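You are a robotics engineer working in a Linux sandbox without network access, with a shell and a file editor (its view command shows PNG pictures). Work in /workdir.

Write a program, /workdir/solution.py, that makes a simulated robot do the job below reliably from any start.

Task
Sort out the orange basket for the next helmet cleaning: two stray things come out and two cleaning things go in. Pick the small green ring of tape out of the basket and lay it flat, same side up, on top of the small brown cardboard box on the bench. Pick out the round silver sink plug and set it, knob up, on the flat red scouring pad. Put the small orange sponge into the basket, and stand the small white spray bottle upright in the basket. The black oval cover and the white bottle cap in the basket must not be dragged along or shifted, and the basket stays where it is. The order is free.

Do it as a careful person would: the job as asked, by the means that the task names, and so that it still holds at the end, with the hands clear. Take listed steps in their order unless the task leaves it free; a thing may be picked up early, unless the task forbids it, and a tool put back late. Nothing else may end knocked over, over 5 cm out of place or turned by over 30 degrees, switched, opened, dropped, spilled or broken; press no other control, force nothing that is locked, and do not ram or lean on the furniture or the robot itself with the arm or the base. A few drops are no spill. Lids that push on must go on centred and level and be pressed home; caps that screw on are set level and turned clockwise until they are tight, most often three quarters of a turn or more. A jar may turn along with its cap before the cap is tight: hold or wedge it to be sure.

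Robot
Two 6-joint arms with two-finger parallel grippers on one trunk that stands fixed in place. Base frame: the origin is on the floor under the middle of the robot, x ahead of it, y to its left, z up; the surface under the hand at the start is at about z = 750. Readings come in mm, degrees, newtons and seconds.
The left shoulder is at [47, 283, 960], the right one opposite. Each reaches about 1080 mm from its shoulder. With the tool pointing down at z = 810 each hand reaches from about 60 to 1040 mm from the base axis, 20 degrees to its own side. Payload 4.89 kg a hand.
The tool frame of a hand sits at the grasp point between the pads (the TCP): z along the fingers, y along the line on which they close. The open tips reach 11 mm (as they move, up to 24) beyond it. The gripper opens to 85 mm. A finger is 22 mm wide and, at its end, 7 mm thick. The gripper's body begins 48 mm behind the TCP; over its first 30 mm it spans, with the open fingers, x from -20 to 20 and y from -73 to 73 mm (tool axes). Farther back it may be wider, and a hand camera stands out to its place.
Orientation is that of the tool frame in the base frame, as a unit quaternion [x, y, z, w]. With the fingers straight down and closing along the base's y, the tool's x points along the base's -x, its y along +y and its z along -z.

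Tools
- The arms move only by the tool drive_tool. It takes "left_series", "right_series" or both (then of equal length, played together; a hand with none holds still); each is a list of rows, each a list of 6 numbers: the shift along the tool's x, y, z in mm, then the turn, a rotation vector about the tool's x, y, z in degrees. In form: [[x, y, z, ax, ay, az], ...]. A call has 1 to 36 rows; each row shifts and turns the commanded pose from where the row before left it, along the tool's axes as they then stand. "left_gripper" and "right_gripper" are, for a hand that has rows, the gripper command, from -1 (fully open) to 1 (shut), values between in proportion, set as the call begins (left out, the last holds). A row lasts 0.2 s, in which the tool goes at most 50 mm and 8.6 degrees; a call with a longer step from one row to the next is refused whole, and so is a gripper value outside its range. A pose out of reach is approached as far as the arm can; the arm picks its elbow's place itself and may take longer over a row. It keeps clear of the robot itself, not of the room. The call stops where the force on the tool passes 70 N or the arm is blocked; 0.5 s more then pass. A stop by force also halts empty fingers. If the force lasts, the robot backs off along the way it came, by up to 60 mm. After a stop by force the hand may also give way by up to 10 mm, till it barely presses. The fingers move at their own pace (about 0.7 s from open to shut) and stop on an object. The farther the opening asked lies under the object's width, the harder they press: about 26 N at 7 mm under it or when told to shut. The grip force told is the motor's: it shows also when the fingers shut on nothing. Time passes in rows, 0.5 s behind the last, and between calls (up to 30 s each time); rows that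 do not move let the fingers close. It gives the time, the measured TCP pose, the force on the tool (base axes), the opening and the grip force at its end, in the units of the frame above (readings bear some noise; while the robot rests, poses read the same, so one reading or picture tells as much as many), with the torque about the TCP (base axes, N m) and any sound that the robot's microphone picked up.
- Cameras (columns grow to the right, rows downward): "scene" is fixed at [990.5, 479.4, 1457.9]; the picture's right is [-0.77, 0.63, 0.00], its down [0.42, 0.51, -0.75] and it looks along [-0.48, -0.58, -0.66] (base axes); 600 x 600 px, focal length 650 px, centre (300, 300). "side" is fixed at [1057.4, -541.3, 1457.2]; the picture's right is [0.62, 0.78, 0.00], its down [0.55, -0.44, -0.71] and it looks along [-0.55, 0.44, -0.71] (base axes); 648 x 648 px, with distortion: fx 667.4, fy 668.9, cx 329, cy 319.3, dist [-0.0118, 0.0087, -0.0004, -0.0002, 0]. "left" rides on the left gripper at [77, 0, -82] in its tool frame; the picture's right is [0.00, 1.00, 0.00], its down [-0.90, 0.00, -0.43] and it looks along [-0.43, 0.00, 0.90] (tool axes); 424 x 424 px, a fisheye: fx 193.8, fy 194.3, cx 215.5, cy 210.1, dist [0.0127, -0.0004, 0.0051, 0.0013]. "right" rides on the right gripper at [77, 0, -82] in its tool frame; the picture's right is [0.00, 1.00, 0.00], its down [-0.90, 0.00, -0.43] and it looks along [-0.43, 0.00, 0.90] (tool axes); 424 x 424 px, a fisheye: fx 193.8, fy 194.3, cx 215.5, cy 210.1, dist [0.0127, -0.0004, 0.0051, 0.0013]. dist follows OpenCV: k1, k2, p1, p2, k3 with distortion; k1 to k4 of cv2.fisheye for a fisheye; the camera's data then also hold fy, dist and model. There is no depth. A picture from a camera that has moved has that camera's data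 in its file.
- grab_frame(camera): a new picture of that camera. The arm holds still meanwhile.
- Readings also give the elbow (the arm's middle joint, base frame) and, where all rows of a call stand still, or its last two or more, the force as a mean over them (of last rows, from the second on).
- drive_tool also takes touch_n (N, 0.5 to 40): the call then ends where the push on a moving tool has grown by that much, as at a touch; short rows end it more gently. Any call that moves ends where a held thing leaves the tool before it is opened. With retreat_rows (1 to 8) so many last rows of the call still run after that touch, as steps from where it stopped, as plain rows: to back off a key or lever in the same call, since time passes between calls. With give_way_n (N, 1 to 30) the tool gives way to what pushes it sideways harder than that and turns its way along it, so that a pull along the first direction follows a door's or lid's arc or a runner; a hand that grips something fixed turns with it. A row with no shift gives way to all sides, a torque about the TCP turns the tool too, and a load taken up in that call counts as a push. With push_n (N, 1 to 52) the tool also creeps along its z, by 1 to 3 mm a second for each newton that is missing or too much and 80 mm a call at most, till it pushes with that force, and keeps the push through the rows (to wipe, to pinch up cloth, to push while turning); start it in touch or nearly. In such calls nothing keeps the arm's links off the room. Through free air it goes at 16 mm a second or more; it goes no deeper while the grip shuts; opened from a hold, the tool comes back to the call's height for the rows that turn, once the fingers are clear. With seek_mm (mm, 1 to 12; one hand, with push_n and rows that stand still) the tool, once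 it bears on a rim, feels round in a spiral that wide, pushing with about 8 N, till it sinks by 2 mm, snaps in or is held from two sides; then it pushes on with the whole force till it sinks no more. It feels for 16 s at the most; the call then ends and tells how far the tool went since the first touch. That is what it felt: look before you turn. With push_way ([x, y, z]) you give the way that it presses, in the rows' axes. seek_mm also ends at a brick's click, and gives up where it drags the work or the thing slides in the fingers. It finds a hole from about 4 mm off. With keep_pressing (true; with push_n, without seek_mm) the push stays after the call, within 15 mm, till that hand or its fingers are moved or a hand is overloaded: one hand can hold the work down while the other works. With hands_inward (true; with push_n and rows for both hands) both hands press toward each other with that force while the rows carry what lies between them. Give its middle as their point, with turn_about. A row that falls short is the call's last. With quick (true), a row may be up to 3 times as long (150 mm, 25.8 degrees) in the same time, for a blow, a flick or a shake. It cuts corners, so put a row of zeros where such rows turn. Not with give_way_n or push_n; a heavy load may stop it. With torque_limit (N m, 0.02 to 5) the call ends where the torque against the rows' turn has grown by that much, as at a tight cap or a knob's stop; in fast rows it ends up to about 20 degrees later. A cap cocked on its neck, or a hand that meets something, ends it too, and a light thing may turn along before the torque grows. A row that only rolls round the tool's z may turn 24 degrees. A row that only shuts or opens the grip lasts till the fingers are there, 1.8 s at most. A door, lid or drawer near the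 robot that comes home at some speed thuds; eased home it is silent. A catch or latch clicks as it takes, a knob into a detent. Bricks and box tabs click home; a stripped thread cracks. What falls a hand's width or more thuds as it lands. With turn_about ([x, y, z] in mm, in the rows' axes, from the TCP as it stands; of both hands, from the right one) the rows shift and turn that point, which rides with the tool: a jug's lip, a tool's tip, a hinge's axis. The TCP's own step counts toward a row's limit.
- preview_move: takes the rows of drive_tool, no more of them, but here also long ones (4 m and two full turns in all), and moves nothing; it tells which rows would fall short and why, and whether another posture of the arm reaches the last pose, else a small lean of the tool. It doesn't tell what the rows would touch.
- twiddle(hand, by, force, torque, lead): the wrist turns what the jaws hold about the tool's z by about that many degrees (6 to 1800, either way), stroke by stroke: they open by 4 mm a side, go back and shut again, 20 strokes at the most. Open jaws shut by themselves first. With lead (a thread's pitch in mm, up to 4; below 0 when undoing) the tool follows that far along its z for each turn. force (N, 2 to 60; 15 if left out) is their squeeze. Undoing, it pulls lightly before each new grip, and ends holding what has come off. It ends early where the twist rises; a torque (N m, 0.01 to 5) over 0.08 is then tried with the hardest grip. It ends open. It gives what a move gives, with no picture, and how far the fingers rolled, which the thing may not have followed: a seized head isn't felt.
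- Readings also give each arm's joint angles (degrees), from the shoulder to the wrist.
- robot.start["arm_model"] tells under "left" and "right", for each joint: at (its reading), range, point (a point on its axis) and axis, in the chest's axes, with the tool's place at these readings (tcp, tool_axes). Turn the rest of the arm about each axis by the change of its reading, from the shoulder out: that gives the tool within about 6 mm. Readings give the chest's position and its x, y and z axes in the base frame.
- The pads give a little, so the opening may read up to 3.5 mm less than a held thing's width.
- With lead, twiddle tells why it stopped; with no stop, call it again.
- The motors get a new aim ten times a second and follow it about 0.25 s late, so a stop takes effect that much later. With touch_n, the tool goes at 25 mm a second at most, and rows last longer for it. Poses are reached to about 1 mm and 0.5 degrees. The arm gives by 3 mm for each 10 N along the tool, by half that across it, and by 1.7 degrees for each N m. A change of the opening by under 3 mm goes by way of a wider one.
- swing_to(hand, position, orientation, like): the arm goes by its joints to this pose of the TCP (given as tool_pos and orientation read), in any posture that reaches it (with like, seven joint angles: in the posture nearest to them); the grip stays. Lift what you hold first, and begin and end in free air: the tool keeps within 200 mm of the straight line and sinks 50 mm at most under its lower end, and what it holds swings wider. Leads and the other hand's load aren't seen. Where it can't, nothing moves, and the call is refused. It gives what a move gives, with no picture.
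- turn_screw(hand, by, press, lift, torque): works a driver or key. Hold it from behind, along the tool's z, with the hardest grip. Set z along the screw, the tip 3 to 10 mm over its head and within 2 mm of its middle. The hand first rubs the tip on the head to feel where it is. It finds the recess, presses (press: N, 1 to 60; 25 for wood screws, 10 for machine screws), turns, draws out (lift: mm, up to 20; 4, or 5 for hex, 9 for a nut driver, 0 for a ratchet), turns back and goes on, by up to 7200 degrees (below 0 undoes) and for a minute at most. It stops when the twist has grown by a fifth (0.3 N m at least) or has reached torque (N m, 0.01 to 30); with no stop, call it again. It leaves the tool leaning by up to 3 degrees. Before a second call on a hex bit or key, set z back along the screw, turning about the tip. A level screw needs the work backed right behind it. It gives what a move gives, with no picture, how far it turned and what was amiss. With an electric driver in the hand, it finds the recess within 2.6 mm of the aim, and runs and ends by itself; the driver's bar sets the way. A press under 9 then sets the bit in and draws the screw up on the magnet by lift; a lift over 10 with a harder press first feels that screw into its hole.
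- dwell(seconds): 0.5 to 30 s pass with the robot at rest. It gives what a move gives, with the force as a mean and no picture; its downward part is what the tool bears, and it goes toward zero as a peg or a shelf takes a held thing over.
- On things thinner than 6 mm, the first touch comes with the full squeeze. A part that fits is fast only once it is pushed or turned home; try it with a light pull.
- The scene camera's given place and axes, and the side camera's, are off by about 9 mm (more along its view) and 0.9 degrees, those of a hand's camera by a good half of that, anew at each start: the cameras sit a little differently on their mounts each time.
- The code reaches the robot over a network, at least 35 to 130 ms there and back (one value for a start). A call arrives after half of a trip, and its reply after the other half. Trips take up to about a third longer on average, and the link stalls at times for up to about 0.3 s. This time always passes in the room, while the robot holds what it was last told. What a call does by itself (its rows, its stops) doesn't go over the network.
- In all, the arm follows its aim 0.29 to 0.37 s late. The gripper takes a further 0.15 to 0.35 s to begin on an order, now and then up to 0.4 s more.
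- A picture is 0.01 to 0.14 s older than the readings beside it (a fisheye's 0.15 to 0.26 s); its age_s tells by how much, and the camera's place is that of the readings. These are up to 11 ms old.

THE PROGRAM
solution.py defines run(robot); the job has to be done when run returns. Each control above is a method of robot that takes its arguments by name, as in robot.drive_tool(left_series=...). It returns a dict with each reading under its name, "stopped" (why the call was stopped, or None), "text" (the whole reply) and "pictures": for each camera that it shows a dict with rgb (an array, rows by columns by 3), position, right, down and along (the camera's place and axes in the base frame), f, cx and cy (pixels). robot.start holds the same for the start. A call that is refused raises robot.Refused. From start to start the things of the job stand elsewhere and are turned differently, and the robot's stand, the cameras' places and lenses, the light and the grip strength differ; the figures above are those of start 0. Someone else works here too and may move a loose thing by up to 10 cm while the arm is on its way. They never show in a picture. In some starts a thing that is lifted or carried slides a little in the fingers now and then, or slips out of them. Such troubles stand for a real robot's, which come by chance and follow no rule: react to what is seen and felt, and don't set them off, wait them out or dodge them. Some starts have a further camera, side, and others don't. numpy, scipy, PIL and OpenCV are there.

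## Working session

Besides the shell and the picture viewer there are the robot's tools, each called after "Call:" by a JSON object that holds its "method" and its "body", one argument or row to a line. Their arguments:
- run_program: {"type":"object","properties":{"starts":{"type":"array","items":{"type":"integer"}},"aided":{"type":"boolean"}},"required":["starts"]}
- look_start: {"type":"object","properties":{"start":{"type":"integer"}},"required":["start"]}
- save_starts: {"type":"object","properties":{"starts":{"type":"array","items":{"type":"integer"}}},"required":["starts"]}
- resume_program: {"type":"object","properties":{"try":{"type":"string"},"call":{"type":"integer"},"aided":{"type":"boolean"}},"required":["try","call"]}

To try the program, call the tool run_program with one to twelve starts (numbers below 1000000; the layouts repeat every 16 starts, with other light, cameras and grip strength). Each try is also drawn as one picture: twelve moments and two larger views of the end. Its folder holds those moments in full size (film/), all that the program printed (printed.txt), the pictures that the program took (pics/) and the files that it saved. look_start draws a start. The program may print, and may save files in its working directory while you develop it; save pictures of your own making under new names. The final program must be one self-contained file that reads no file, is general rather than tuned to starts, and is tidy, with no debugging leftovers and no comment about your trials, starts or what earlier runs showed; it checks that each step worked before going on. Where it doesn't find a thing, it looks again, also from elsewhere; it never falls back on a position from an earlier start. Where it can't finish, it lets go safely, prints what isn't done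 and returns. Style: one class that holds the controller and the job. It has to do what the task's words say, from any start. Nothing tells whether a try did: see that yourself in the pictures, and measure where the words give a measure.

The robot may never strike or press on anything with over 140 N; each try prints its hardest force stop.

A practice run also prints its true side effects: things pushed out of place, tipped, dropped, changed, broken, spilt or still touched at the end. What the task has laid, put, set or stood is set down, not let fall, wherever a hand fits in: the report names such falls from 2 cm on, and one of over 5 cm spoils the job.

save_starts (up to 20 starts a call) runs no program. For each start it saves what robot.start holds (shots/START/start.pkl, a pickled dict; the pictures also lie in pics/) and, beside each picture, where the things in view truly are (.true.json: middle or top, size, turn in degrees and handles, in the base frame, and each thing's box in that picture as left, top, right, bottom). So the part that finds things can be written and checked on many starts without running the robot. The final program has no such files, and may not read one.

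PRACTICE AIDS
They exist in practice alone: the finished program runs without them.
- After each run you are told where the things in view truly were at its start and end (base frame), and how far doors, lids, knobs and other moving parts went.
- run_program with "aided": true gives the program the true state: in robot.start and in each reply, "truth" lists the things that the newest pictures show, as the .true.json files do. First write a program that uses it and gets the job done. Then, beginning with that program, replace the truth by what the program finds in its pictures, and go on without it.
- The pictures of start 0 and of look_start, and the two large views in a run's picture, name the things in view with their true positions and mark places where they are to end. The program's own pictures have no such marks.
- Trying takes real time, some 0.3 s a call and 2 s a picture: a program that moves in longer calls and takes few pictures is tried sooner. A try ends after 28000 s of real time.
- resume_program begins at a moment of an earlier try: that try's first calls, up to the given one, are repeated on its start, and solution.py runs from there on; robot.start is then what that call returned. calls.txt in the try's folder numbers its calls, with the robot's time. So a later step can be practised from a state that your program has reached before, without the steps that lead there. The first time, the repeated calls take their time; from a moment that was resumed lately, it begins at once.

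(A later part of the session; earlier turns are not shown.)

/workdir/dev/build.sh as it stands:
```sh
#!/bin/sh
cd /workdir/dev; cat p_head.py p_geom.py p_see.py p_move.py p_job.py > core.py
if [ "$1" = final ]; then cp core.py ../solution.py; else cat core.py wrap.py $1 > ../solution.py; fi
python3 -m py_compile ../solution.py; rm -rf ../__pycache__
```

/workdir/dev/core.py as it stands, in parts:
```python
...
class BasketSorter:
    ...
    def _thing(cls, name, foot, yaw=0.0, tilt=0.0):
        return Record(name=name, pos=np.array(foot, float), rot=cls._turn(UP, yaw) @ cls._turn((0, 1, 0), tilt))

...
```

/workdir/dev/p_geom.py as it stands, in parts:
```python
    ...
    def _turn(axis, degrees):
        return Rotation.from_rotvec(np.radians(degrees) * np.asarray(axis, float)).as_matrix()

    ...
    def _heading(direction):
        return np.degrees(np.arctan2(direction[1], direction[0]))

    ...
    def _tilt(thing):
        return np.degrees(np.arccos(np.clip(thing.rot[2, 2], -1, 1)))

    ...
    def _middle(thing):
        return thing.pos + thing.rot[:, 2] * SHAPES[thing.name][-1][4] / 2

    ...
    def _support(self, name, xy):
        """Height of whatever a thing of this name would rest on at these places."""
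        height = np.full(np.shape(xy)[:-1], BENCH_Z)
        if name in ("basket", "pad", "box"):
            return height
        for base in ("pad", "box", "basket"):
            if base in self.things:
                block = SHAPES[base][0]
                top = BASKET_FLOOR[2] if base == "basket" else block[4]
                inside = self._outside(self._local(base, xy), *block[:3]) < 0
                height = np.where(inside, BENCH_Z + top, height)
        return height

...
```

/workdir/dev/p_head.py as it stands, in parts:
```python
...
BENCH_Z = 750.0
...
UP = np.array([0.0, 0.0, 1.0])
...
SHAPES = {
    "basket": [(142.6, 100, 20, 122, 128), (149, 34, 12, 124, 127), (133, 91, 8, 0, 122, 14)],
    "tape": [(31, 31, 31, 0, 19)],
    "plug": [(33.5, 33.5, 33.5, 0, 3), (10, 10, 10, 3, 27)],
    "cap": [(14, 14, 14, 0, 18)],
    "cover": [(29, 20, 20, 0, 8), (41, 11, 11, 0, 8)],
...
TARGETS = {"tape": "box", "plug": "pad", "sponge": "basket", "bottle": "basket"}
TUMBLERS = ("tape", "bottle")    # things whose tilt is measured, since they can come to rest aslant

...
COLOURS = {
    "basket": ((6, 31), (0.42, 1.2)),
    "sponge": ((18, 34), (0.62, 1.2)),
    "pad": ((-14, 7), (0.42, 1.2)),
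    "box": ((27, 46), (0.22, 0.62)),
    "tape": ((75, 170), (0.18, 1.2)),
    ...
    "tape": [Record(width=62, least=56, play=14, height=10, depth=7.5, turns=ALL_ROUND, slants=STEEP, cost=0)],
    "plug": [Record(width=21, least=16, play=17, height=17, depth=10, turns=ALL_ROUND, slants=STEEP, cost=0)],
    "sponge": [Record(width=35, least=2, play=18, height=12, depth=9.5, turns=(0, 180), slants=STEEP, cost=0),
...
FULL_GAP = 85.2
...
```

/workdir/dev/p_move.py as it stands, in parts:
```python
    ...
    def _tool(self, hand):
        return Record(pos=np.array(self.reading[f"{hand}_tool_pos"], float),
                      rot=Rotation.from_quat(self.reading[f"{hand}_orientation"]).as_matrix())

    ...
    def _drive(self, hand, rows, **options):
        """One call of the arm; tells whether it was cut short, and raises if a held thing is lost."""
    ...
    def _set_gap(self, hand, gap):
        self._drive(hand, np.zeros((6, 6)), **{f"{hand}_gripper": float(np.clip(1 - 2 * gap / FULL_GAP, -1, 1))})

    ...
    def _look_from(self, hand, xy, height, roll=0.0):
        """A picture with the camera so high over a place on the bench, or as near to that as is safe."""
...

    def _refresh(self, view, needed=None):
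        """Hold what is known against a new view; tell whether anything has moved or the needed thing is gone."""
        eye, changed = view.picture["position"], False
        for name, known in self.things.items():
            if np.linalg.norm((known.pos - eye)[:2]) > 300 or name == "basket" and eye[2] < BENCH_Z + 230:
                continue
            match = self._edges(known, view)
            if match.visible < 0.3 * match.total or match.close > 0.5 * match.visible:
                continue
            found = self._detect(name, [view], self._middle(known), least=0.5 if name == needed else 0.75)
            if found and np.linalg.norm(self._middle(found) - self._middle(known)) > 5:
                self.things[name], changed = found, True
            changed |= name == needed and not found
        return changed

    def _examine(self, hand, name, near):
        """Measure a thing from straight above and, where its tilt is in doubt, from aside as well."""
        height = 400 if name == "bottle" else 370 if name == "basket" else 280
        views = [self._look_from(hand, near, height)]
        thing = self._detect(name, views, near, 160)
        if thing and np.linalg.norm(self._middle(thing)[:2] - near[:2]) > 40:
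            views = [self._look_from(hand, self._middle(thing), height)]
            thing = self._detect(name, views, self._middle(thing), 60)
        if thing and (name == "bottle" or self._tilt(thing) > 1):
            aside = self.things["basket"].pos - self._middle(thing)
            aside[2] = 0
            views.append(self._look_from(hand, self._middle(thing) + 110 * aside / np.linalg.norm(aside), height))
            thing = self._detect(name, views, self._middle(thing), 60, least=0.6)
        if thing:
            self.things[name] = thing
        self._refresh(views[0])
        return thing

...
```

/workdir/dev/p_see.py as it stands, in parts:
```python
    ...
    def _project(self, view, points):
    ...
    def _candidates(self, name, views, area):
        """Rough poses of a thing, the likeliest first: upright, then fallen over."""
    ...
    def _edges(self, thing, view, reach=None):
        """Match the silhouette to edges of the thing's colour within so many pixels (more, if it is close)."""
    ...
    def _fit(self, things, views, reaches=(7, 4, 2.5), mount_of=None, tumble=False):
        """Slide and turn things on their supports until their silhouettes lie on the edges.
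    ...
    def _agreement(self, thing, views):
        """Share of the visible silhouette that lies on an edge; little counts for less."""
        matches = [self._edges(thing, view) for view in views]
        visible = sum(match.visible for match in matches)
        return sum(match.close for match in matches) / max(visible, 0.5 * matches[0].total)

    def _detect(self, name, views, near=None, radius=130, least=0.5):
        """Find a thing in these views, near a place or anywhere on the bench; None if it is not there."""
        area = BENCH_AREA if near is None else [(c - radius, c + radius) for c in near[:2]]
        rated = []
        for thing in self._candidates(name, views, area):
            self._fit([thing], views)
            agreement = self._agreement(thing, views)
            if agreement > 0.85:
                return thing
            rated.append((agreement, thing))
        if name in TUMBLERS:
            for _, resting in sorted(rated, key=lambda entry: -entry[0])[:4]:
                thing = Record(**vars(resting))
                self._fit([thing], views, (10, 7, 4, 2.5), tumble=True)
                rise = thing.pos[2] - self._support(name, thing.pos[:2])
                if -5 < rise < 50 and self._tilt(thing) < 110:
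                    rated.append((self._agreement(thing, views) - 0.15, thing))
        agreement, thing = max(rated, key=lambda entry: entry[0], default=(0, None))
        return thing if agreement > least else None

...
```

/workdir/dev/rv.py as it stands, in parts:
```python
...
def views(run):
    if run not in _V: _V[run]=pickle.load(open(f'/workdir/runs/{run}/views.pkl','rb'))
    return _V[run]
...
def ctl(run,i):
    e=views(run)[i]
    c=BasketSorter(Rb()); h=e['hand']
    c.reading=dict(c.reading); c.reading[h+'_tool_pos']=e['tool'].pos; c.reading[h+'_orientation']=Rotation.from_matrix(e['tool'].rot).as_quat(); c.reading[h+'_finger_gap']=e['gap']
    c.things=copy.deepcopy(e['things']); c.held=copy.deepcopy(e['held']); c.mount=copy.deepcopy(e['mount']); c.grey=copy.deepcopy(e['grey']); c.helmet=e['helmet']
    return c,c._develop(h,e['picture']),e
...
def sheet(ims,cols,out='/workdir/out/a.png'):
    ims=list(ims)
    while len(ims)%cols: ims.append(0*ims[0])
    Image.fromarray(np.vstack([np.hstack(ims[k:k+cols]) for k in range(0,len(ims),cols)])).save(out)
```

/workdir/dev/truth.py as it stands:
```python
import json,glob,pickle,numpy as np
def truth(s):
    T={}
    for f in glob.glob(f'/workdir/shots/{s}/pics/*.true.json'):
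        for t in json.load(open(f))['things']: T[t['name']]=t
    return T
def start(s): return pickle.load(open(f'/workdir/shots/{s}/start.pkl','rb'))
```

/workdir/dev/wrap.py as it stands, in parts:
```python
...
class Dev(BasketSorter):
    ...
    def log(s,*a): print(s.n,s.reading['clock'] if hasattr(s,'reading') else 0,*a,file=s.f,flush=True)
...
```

```bash
cd /workdir/dev; export OMP_NUM_THREADS=1 OPENBLAS_NUM_THREADS=1; sed -i -E "s/tint = \(ramp\(saturation, [0-9.]+, [0-9.]+\) \* \(0.6/tint = (ramp(saturation, 0.8, 0.12) * (0.6/" p_see.py; python3 - <<'EOF'
s=open('p_see.py').read()
s=s.replace('''    def _detect(self, name, views, near=None''','''    def _rating(self, thing, views):
        """Agreement, lessened for a thing without colour whose place another known thing already takes."""
        taken = any(np.linalg.norm((self._middle(other) - self._middle(thing))[:2])
                    < 0.7 * (SHAPES[name][0][1] + SHAPES[thing.name][0][1])
                    for name, other in self.things.items() if name not in (thing.name, *BASES))
        return self._agreement(thing, views) - 0.3 * (taken and thing.name not in COLOURS and self._tilt(thing) < 20)

    def _detect(self, name, views, near=None''')
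s=s.replace('''            agreement = self._agreement(thing, views)
            if agreement > 0.85:
                return thing
            rated.append((agreement, thing))
''','''            rating = self._rating(thing, views)
            if rating > 0.85:
                return thing
            rated.append((rating, thing))
''').replace("rated.append((self._agreement(thing, views) - 0.15, thing))","rated.append((self._rating(thing, views) - 0.15, thing))")
s=s.replace('''        agreement, thing = max(rated, key=lambda entry: entry[0], default=(0, None))
        return thing if agreement > least else None''','''        rating, thing = max(rated, key=lambda entry: entry[0], default=(0, None))
        return thing if rating > least else None''')
open('p_see.py','w').write(s)
s=open('p_head.py').read()
s=s.replace('TUMBLERS = (','BASES = ("pad", "box", "basket")  # things on which others rest\nTUMBLERS = (').replace("height=17, depth=10,","height=17, depth=9,")
open('p_head.py','w').write(s)
s=open('p_geom.py').read()
s=s.replace('if name in ("basket", "pad", "box"):','if name in BASES:').replace('for base in ("pad", "box", "basket"):','for base in BASES:')
open('p_geom.py','w').write(s)
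s=open('p_move.py').read()
s=s.replace('''            aside = self.things["basket"].pos - self._middle(thing)
            aside[2] = 0
            views.append(self._look_from(hand, self._middle(thing) + 110 * aside / np.linalg.norm(aside), height))
''','''            aside = self._turn(UP, self._heading(self.things["basket"].pos - self._middle(thing)))[:, 0]
            views.append(self._look_from(hand, self._middle(thing) + 110 * aside, height))
''')
s=s.replace('''            if np.linalg.norm((known.pos - eye)[:2]) > 300 or name == "basket" and eye[2] < BENCH_Z + 230:
''','''            aside = np.linalg.norm((known.pos - eye)[:2])
            if aside > 300 or name == "basket" and eye[2] < BENCH_Z + 230:
''').replace("self._middle(known)) > 5:\n                self.things","self._middle(known)) > 4 + 0.03 * aside:\n                self.things")
open('p_move.py','w').write(s)
EOF
cat > tdrop.py <<'EOF'

class Test(Dev):
    """drops every thing once, somewhere along its first carry"""
    WHICH=('tape','plug','sponge','bottle')
    def __init__(s,robot):
        super().__init__(robot); s.dropped=set()
        s.rng=np.random.default_rng(int(abs(robot.start['pictures']['left']['position'].sum() if hasattr(robot.start['pictures']['left']['position'],'sum') else sum(robot.start['pictures']['left']['position']))*1000)+SEED)
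    def _follow(s,hand,way,step,touch=None):
        way=np.atleast_2d(way)
        if s.held and s.held.name in s.WHICH and s.held.name not in s.dropped and len(way)>30:
            s.dropped.add(s.held.name); k=int(s.rng.integers(1,27))
            super()._follow(hand,way[:k+1],step)
            T=s._tool(hand); d=way[min(k+8,len(way)-1),:3]-T.pos; d[2]=max(d[2],0); n=5
            d*=min(1,100/np.linalg.norm(d))
            s.log('DROP',s.held.name,k,np.round(T.pos))
            s._drive(hand,[[*(d/n)@T.rot,0,0,0]]*n,**{hand+'_gripper':max(-1,1-2*(s.held.grip.width+14)/FULL_GAP)})
            s._set_gap(hand,0)
        return super()._follow(hand,way,step,touch)
SEED=0
EOF
./build.sh tdrop.py; python3 ev.py plug,bottle 2>&1 | sed 's/np.float64//g' | cut -c1-200
```

```text
== plug
('over', 'basket') 19 ok 18 none [('6.5', 17)] 1 wrong [] agree min/med 0.75 0.86 err rms/max 1.8 4.8
('over', 'bench') 1 ok 1 none [] 0 wrong [] agree min/med 1.00 1.00 err rms/max 0.7 0.7
('over', 'pad') 39 ok 39 none [] 0 wrong [] agree min/med 1.00 1.00 err rms/max 0.9 2.1
('side', 'basket') 42 ok 42 none [] 0 wrong [] agree min/med 0.67 0.92 err rms/max 1.6 4.3
('side', 'bench') 2 ok 2 none [] 0 wrong [] agree min/med 1.00 1.00 err rms/max 1.4 1.6
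('side', 'pad') 26 ok 26 none [] 0 wrong [] agree min/med 1.00 1.00 err rms/max 1.4 2.3
big [('over', '6.1', 10, [0.1, 3.5]), ('over', '7.10', 17, [-3.3, 1.7]), ('over', '7.9', 10, [-3.0, 3.7])]
absent 84 false 3 [('6.6', 21, (0.57)), ('6.6', 29, (0.55)), ('7.6', 59, (0.55))]
== bottle
('over', 'basket') 23 ok 23 none [] 0 wrong [] agree min/med 1.00 1.00 err rms/max 0.9 1.6
('over', 'bench') 51 ok 51 none [] 0 wrong [] agree min/med 0.83 0.98 err rms/max 1.2 1.8
('side', 'basket') 26 ok 25 none [] 0 wrong [('7.6', 72, (0.61))] agree min/med 0.69 0.94 err rms/max 1.8 3.3
('side', 'bench') 66 ok 64 none [('7.6', 49)] 1 wrong [('6.2', 25, (0.76))] agree min/med 0.68 1.00 err rms/max 1.7 2.9
big []
absent 44 false 12 [('6.1', 21, (0.55)), ('6.3', 19, (0.52)), ('6.3', 25, (1.0)), ('6.4', 19, (0.6)), ('7.10', 17, (0.83)), ('7.11', 9, (1.0)), ('7.12', 25, (1.0)), ('7.6', 35, (0.59))]
```

```bash
cd /workdir/dev; cat > t4.py <<'EOF'
from rv import *
ims=[]
for run,i in (('006_start5',17),('007_start9',10),('007_start10',17)):
    views(run)[i].setdefault('helmet',None)
    c,v,e=ctl(run,i); c.things.pop('plug',None); t=np.array(e['truth']['plug']['centre'])
    for p in c._candidates('plug',[v],[(a-160,a+160) for a in t[:2]]):
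        p0=p.pos.copy(); c._fit([p],[v]); m=c._edges(p,v); print(run,np.round(p0-t)[:2],np.round(p.pos-t,1)[:2],round(c._rating(p,[v]),2),m.close,len(m.points),m.visible,m.total)
    p=c._thing('plug',[*t[:2],754]); q=c._project(v,p.pos[None])[0]
    hsv=cv2.cvtColor(v.rgb,cv2.COLOR_RGB2HSV); ch=v.rgb[...,0]-v.rgb[...,2]
    for im in (hsv[...,1],ch/3,v.rgb[...,0]/4):
        M=np.array([[4,0,-4*(q[0]-40)],[0,4,-4*(q[1]-40)]],float); ims.append(np.dstack([np.clip(cv2.warpAffine(im,M,(320,320),flags=cv2.INTER_CUBIC)*255,0,255).astype(np.uint8)]*3))
sheet(ims,3)
EOF
python3 t4.py
```

```text
006_start5 [-2.  2.] [0.6 0.2] 0.41 60 68 85 85
006_start5 [-26.  20.] [-33.9  24.2] -0.13 15 21 87 87
006_start5 [-86.  94.] [-78.9  90. ] 0.16 14 20 87 87
006_start5 [-64.  46.] [-32.7  26.1] -0.12 16 20 87 87
007_start9 [-4.  2.] [-3.   3.7] 0.75 65 81 87 87
007_start9 [158. -46.] [161.5 -45. ] 0.02 1 1 22 87
007_start9 [-34.   8.] [-21.3  10.2] 0.11 10 24 87 87
007_start9 [-2. 40.] [-7.5 42. ] -0.12 16 22 87 87
007_start10 [-2.  2.] [-3.3  1.7] 0.91 77 85 85 85
007_start10 [-106.   68.] [-99.5  80.1] 0.06 5 5 81 87
007_start10 [-32.  14.] [-32.  11.] -0.15 13 21 87 87
007_start10 [-64.  46.] [-50.9  -2.7] -0.25 4 10 87 87
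```

View /workdir/out/a.png

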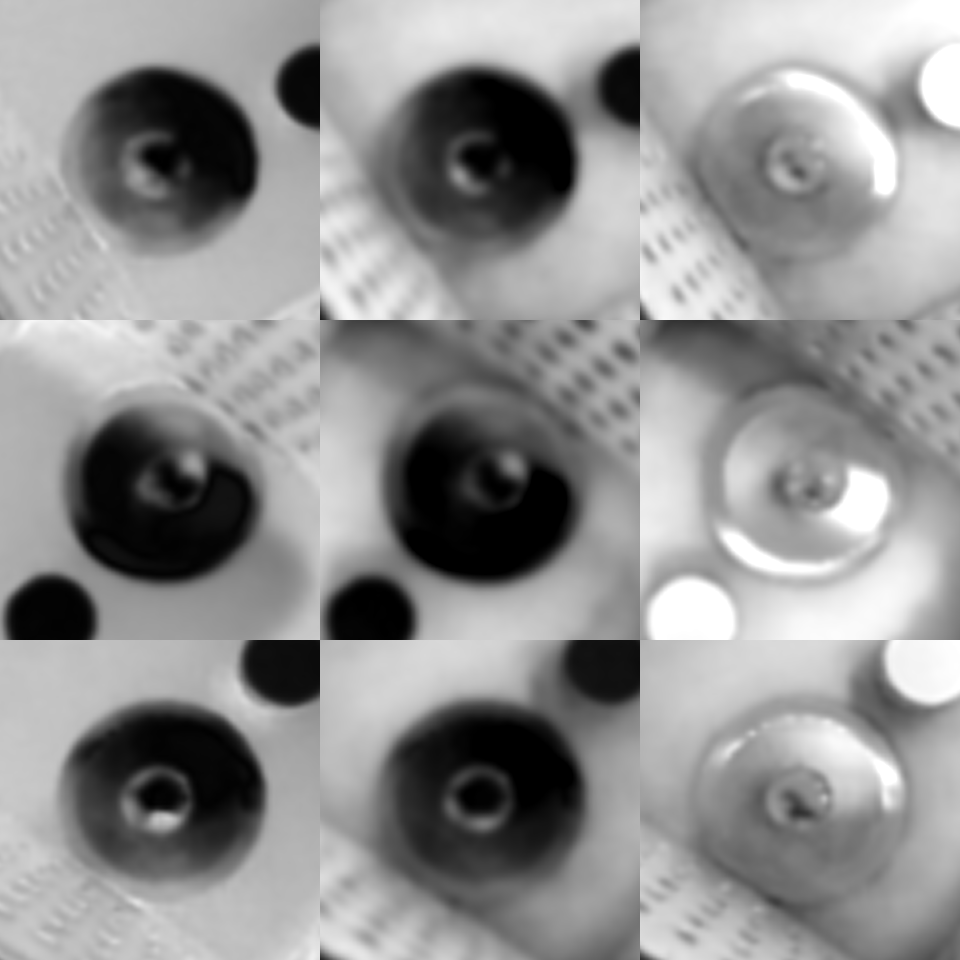

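```bash
cd /workdir/dev; python3 - <<'EOF'
from rv import *
e=views('006_start5')[17]
for n,t in e['things'].items(): print(n,np.round(t.pos),e['truth'].get(n,{}).get('centre'))
EOF
grep -nE "detect (cap|cover)" ../runs/006_start5/dev.txt | cut -c1-140 | head; grep -hE "detect (cap|cover) \(" ../runs/007*/dev.txt | awk '{print}' | python3 -c "
import sys,re
for l in sys.stdin:
    m=re.search(r\"'err', (\[.*?\])\) (\S+)\",l)
    if m and max(map(abs,eval(m[1])))>6: print(l[:130].strip())"
```

```text
basket [565.  48. 750.] [565.0, 48.0, 815.0]
tape [ 613. -251.  790.] [613.0, -252.0, 799.0]
cap [627.  15. 754.] [595.0, 47.0, 763.0]
plug [639.  13. 754.] [642.0, 12.0, 767.0]
cover [482. 100. 754.] [481.0, 98.0, 758.0]
box [ 612. -251.  750.] [612.0, -251.0, 770.0]
pad [ 409. -293.  750.] [409.0, -295.0, 755.0]
sponge [470. 299. 750.] [470.0, 300.0, 762.0]
bottle [654. 243. 750.] [651.0, 245.0, 816.0]
19:15 35.4 detect cap ([594.8, 47.8, 754.0], 18, 'err', [-0.2, 0.8]) 1.0
21:15 35.4 detect cover ([481.7, 98.3, 754.0], 54, 'err', [0.7, 0.3]) 0.98
31:22 59.3 detect cap ([597.5, 51.6, 754.0], 15, 'err', [2.5, 4.6]) 1.0
33:22 59.3 detect cover ([481.6, 100.0, 754.0], 53, 'err', [0.6, 2.0]) 0.98
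60:37 97.4 detect cap ([627.5, 14.9, 754.0], 3, 'err', [32.5, -32.1]) 0.76
87:54 133.8 detect cap ([595.1, 48.3, 754.0], -58, 'err', [0.1, 1.3]) 0.98
96:59 145.9 detect cap ([595.2, 47.3, 754.0], -17, 'err', [0.2, 0.3]) 0.86
161:103 250.3 detect cover None None
15 37.1 detect cap ([679.1, -39.0, 754.0], 56, 'tilt', 0, 'err', [6.1, -0.0]) 1.0
22 62.1 detect cap ([686.4, -45.6, 754.0], 12, 'tilt', 0, 'err', [13.4, -6.6]) 1.0
22 63.2 detect cap ([576.1, -173.5, 754.0], 1, 'tilt', 0, 'err', [9.1, -4.5]) 1.0
15 37.4 detect cap ([509.0, 96.7, 754.0], 8, 'tilt', 0, 'err', [8.0, -4.3]) 1.0
22 61.3 detect cap ([494.8, 105.0, 754.0], -14, 'tilt', 0, 'err', [-6.2, 4.0]) 1.0
31 86.1 detect cover ([502.4, -30.3, 754.0], 8, 'tilt', 0, 'err', [-7.6, -6.3]) 0.76
15 38.6 detect cap ([568.4, -88.8, 754.0], 0, 'tilt', 0, 'err', [-1.6, -6.8]) 1.0
22 64.2 detect cap ([576.3, -82.7, 754.0], 26, 'tilt', 0, 'err', [6.3, -0.7]) 1.0
```

```bash
cd /workdir/dev; export OMP_NUM_THREADS=1 OPENBLAS_NUM_THREADS=1; python3 - <<'EOF'
s=open('p_see.py').read()
a=s.index('    def _rating('); b=s.index('    def _detect(self, name')
s=s[:a]+'''    def _rating(self, thing, views):
        """Agreement, lessened for a thing without colour in whose place the views show another thing."""
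        agreement = self._agreement(thing, views)
        if thing.name in COLOURS or self._tilt(thing) > 20:
            return agreement
        for name, other in self.things.items():
            apart = np.linalg.norm((self._middle(other) - self._middle(thing))[:2])
            overlaps = apart < 0.7 * (SHAPES[name][0][1] + SHAPES[thing.name][0][1])
            if overlaps and name not in (thing.name, *BASES) and self._agreement(other, views) > 0.65:
                return agreement - 0.3
        return agreement

'''+s[b:]
open('p_see.py','w').write(s)
s=open('p_move.py').read()
a=s.index('    def _refresh('); b=s.index('    def _examine(')
s=s[:a]+'''    def _refresh(self, view, needed=None):
        """Hold what is known against a new view; tell whether anything has moved or the needed thing is gone."""
        eye, changed = view.picture["position"], False
        for name, known in self.things.items():
            aside = np.linalg.norm((known.pos - eye)[:2])
            close_up = eye[2] < BENCH_Z + 230
            if aside > 300 or close_up and (name != needed or name == "basket"):
                continue
            match = self._edges(known, view)
            if match.visible < 0.3 * match.total or match.close > 0.5 * match.visible:
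                continue
            found = self._detect(name, [view], self._middle(known), least=0.5 if name == needed else 0.8)
            if found and np.linalg.norm(self._middle(found) - self._middle(known)) > 4 + 0.03 * aside:
                self.things[name], changed = found, True
            changed |= name == needed and not found
        return changed

'''+s[b:]
open('p_move.py','w').write(s)
EOF
./build.sh tdrop.py; python3 ev.py plug 2>&1 | sed 's/np.float64//g' | cut -c1-200 | head -3; timeout 100 python3 mock.py 0 | tail -5
```

```text
== plug
('over', 'basket') 19 ok 19 none [] 0 wrong [] agree min/med 0.71 0.86 err rms/max 1.8 4.8
('over', 'bench') 1 ok 1 none [] 0 wrong [] agree min/med 1.00 1.00 err rms/max 0.7 0.7
Trouble with the plug: there is no room for the right hand.
Trouble with the plug: there is no room for the right hand.
Trouble with the plug: there is no room for the right hand.
Not done: the plug was not seen in its place (pad).
0 {'tape': True, 'plug': False, 'sponge': True, 'bottle': True} minroom [ 0.6 39. ] calls 136 t 29
```

```bash
cd /workdir/dev; cat mock.py | head -120; grep -E "DROP|PLAN|TROUBLE|detect plug" /tmp/mock/dev.txt | cut -c1-150 | head -20
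```

```text
"""crude offline robot: python3 mock.py START [event ...]"""
import sys,os,copy,time
from truth import *
exec(open('/workdir/solution.py').read())
NM={v:k for k,v in _NM.items()}
COL=dict(basket=(190,85,45),tape=(70,130,70),plug=(150,140,135),cap=(225,225,225),cover=(40,40,40),box=(165,140,100),pad=(140,50,50),sponge=(225,115,40),bottle=(160,160,160))
class Mock:
    class Refused(Exception): pass
    def __init__(m,s,hook=None):
        m.start=start(s); m.r={k:v for k,v in m.start.items() if k!='pictures'}; T=truth(s); m.hook=hook
        W=m.W=BasketSorter(m); m.held=None; m.minroom=(99,0); m.calls=0
        for n,k in NM.items():
            t=T.get(k) or dict(T['basket'],centre=T['basket']['top'])
            W.things[n]=W._thing(n,[*t['centre'][:2],754 if n in('tape','cap','plug','cover') else 750],t.get('yaw',-10)+(90 if n in('basket','box') else 0))
        v=T['grey helmet visor']['centre']; W.helmet=np.array([v[0],v[1]+103,878.])
        m.tool={h:W._tool(h) for h in SIDE}; m.gap={h:85.2 for h in SIDE}
        u,v=np.meshgrid(np.arange(424.),np.arange(424.)); a,b=(u-215.5)/193.8,(v-210.1)/193.8; t=np.hypot(a,b)+1e-9
        m.rays=np.dstack([a/t*np.sin(t),b/t*np.sin(t),np.cos(t)])
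    def reply(m,stopped=None):
        for h in SIDE:
            m.r[h+'_tool_pos']=m.tool[h].pos.round(1).tolist(); m.r[h+'_orientation']=Rotation.from_matrix(m.tool[h].rot).as_quat().tolist(); m.r[h+'_finger_gap']=m.gap[h]
        m.r['stopped']=stopped; m.r['clock']+=1; m.r['text']=''; return dict(m.r)
    def drop(m):
        W=m.W; t=W.things[m.held[0]]; m.held=None; z=W._support(t.name,W._middle(t)[:2])
        if W._tilt(t)<20: W.things[t.name]=W._thing(t.name,[*t.pos[:2],z],W._heading(t.rot[:,0]))
        else: W.things[t.name]=W._thing(t.name,[*t.pos[:2],z+18.5],W._heading(t.rot[:,2]),90)
    def dwell(m,seconds): return m.reply()
    def drive_tool(m,touch_n=None,**k):
        h='left' if 'left_series' in k else 'right'; rows=np.array(k[h+'_series']); T=m.tool[h]; W=m.W; m.calls+=1
        assert 1<=len(rows)<=36 and np.linalg.norm(rows[:,:3],axis=1).max()<=50 and np.linalg.norm(rows[:,3:],axis=1).max()<=8.6,rows
        if h+'_gripper' in k:
            g=42.6*(1-k[h+'_gripper'])
            if m.held and g>m.gap[h]: m.drop()
            if g<5:
                for n in GRIPS:
                  for G in GRIPS[n]:
                    t=W.things[n]
                    if np.linalg.norm(t.pos+t.rot[:,2]*G.height-T.pos-T.rot[:,2]*14)<14 and (n!='sponge' or (abs(t.rot[:,0]@T.rot[:,1])>.7)==(G.width>40)):
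                        g=G.width-1; m.held=(n,(t.pos-T.pos)@T.rot,T.rot.T@t.rot,h)
            m.gap[h]=g
        for r in rows:
            T.pos=T.pos+T.rot@r[:3]; T.rot=T.rot@Rotation.from_rotvec(r[3:],degrees=True).as_matrix()
            if not W._arm(h,T.pos,T.rot).reached: print('OUT OF REACH',h,T.pos.round())
            ign=[n for n in GRIPS if np.linalg.norm((W._middle(W.things[n])-T.pos)[:2])<25 or m.held and m.held[0]==n]
            room=W._room(h,T.pos[None],T.rot[None],W._hand_points(m.gap[h]),ign+['pad'])[0]; m.minroom=min(m.minroom,(room,m.calls))
            if m.held and m.held[3]==h:
                t=W.things[m.held[0]]; t.pos=T.pos+T.rot@m.held[1]; t.rot=T.rot@m.held[2]
                if touch_n and t.pos[2]-SHAPES[t.name][0][0]*np.sin(np.radians(W._tilt(t)))<W._support(t.name,t.pos[:2])-.5: m.r[h+'_contact_force']=[0,0,5]; return m.reply('touch')
            if m.hook and m.hook(m,h): return m.reply('lost')
        m.r[h+'_contact_force']=[0,0,0]
        return m.reply()
    def grab_frame(m,camera):
        T=m.tool[camera]; W=m.W
        pic=dict(position=T.pos+T.rot@[77,0,-82],right=T.rot@[0,1,0],down=T.rot@[-.9027,0,-.4302],along=T.rot@[-.4302,0,.9027],f=193.8,fy=193.8,cx=215.5,cy=210.1,dist=np.zeros(4))
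        v=Record(hand=camera,picture=pic,axes=np.c_[pic['right'],pic['down'],pic['along']]); eye=pic['position']
        im=np.full((848,848,3),62,'u1'); d=m.rays@v.axes.T; o=W.helmet-eye
        im[cv2.resize(((d@o>0)&(o@o-(d@o)**2<128**2)).astype('u1'),None,fx=2,fy=2)>0]=30
        def fill(P,c):
            if ((P-eye)@pic['along']).min()>5: cv2.fillPoly(im,[((W._project(v,W._polyline(np.vstack([P,P[:1]]),6))*2+.5)*16).astype('i4')],c,shift=4)
        def block(t,b,c):
            C=t.pos+W._corners(b)@t.rot.T
            for i in range(36): fill(C[[i,(i+1)%36,36+(i+1)%36,36+i]],c)
            fill(C[36:],c); fill(C[:36],c)
        for n in sorted(W.things,key=lambda n:(n not in('pad','basket'),W.things[n].pos[2]+SHAPES[n][-1][4])):
            for b in SHAPES[n]: block(W.things[n],b,COL[n.split()[-1]])
        for p in W._finger_parts(m.gap[camera]):
            for f in p: fill(T.pos+f@T.rot.T,(20,20,20))
        pic['rgb']=cv2.resize(im,(424,424),interpolation=cv2.INTER_AREA)
        return dict(pictures={camera:pic},truth=[dict(name=NM[n],centre=(t.pos+t.rot[:,2]*_MID.get(n,0)).round(1).tolist()) for n,t in W.things.items() if n in NM])
def trial(s,hook=None,setup=None):
    os.makedirs('/tmp/mock',exist_ok=True); os.chdir('/tmp/mock'); m=Mock(s,hook); t0=time.time()
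    if setup: setup(m)
    run(m)
    print(s,{n:bool(m.W._in_place(n)) for n in TARGETS},'minroom',np.round(m.minroom,1),'calls',m.calls,'t',round(time.time()-t0),flush=True)
if __name__=='__main__':
    for s in sys.argv[1:]: trial(int(s))
15 9.0 detect plug ([695.7, 78.0, 754.0], 0, 'tilt', 0, 'err', [-0.3, 0.0]) 1.0
22 13.0 detect plug ([695.7, 77.9, 754.0], 0, 'tilt', 0, 'err', [-0.3, -0.1]) 1.0
24 14.0 PLAN right tape ([581.0, 69.1, 774.9], [40.0, 0.0], 12.1, (62, 0)) 0.1
35 21.0 PLAN right box ([720.8, -378.0, 810.9], [108.0, 0.0], 10.2, 'box') 0.0
37 23.0 DROP tape 24 [ 681. -250.  843.]
39 25.0 TROUBLE RuntimeError('the tape slipped out of the fingers')
44 28.0 PLAN right tape ([680.9, -250.2, 770.9], [0.0, 0.0], 12.1, (62, 0)) 0.1
55 35.0 PLAN right box ([720.8, -378.0, 811.0], [-72.0, 0.0], 10.2, 'box') 0.0
68 44.0 detect plug ([696.0, 77.9, 754.0], 0, 'tilt', 0, 'err', [-0.0, -0.1]) 1.0
68 44.0 PLAN right plug ([690.7, 76.0, 788.3], [20.0, -18.0], 11.0, (21, -18)) 0.1
79 51.0 PLAN right pad ([509.0, -201.8, 793.3], [16.0, -18.0], 16.6, 'pad') 0.0
81 53.0 DROP plug 13 [618. -35. 961.]
83 55.0 TROUBLE RuntimeError('the plug slipped out of the fingers')
85 56.0 detect plug ([623.2, -34.3, 750.0], 0, 'tilt', 0, 'err', [-0.2, -1.0]) 1.0
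87 57.0 detect plug ([623.4, -33.8, 750.0], 0, 'tilt', 0, 'err', [0.0, -0.5]) 1.0
87 57.0 PLAN right plug None 0.1
87 57.0 TROUBLE RuntimeError('there is no room for the right hand')
89 58.0 detect plug ([623.5, -33.7, 750.0], 0, 'tilt', 0, 'err', [0.1, -0.4]) 1.0
89 58.0 PLAN right plug None 0.1
89 58.0 TROUBLE RuntimeError('there is no room for the right hand')
```

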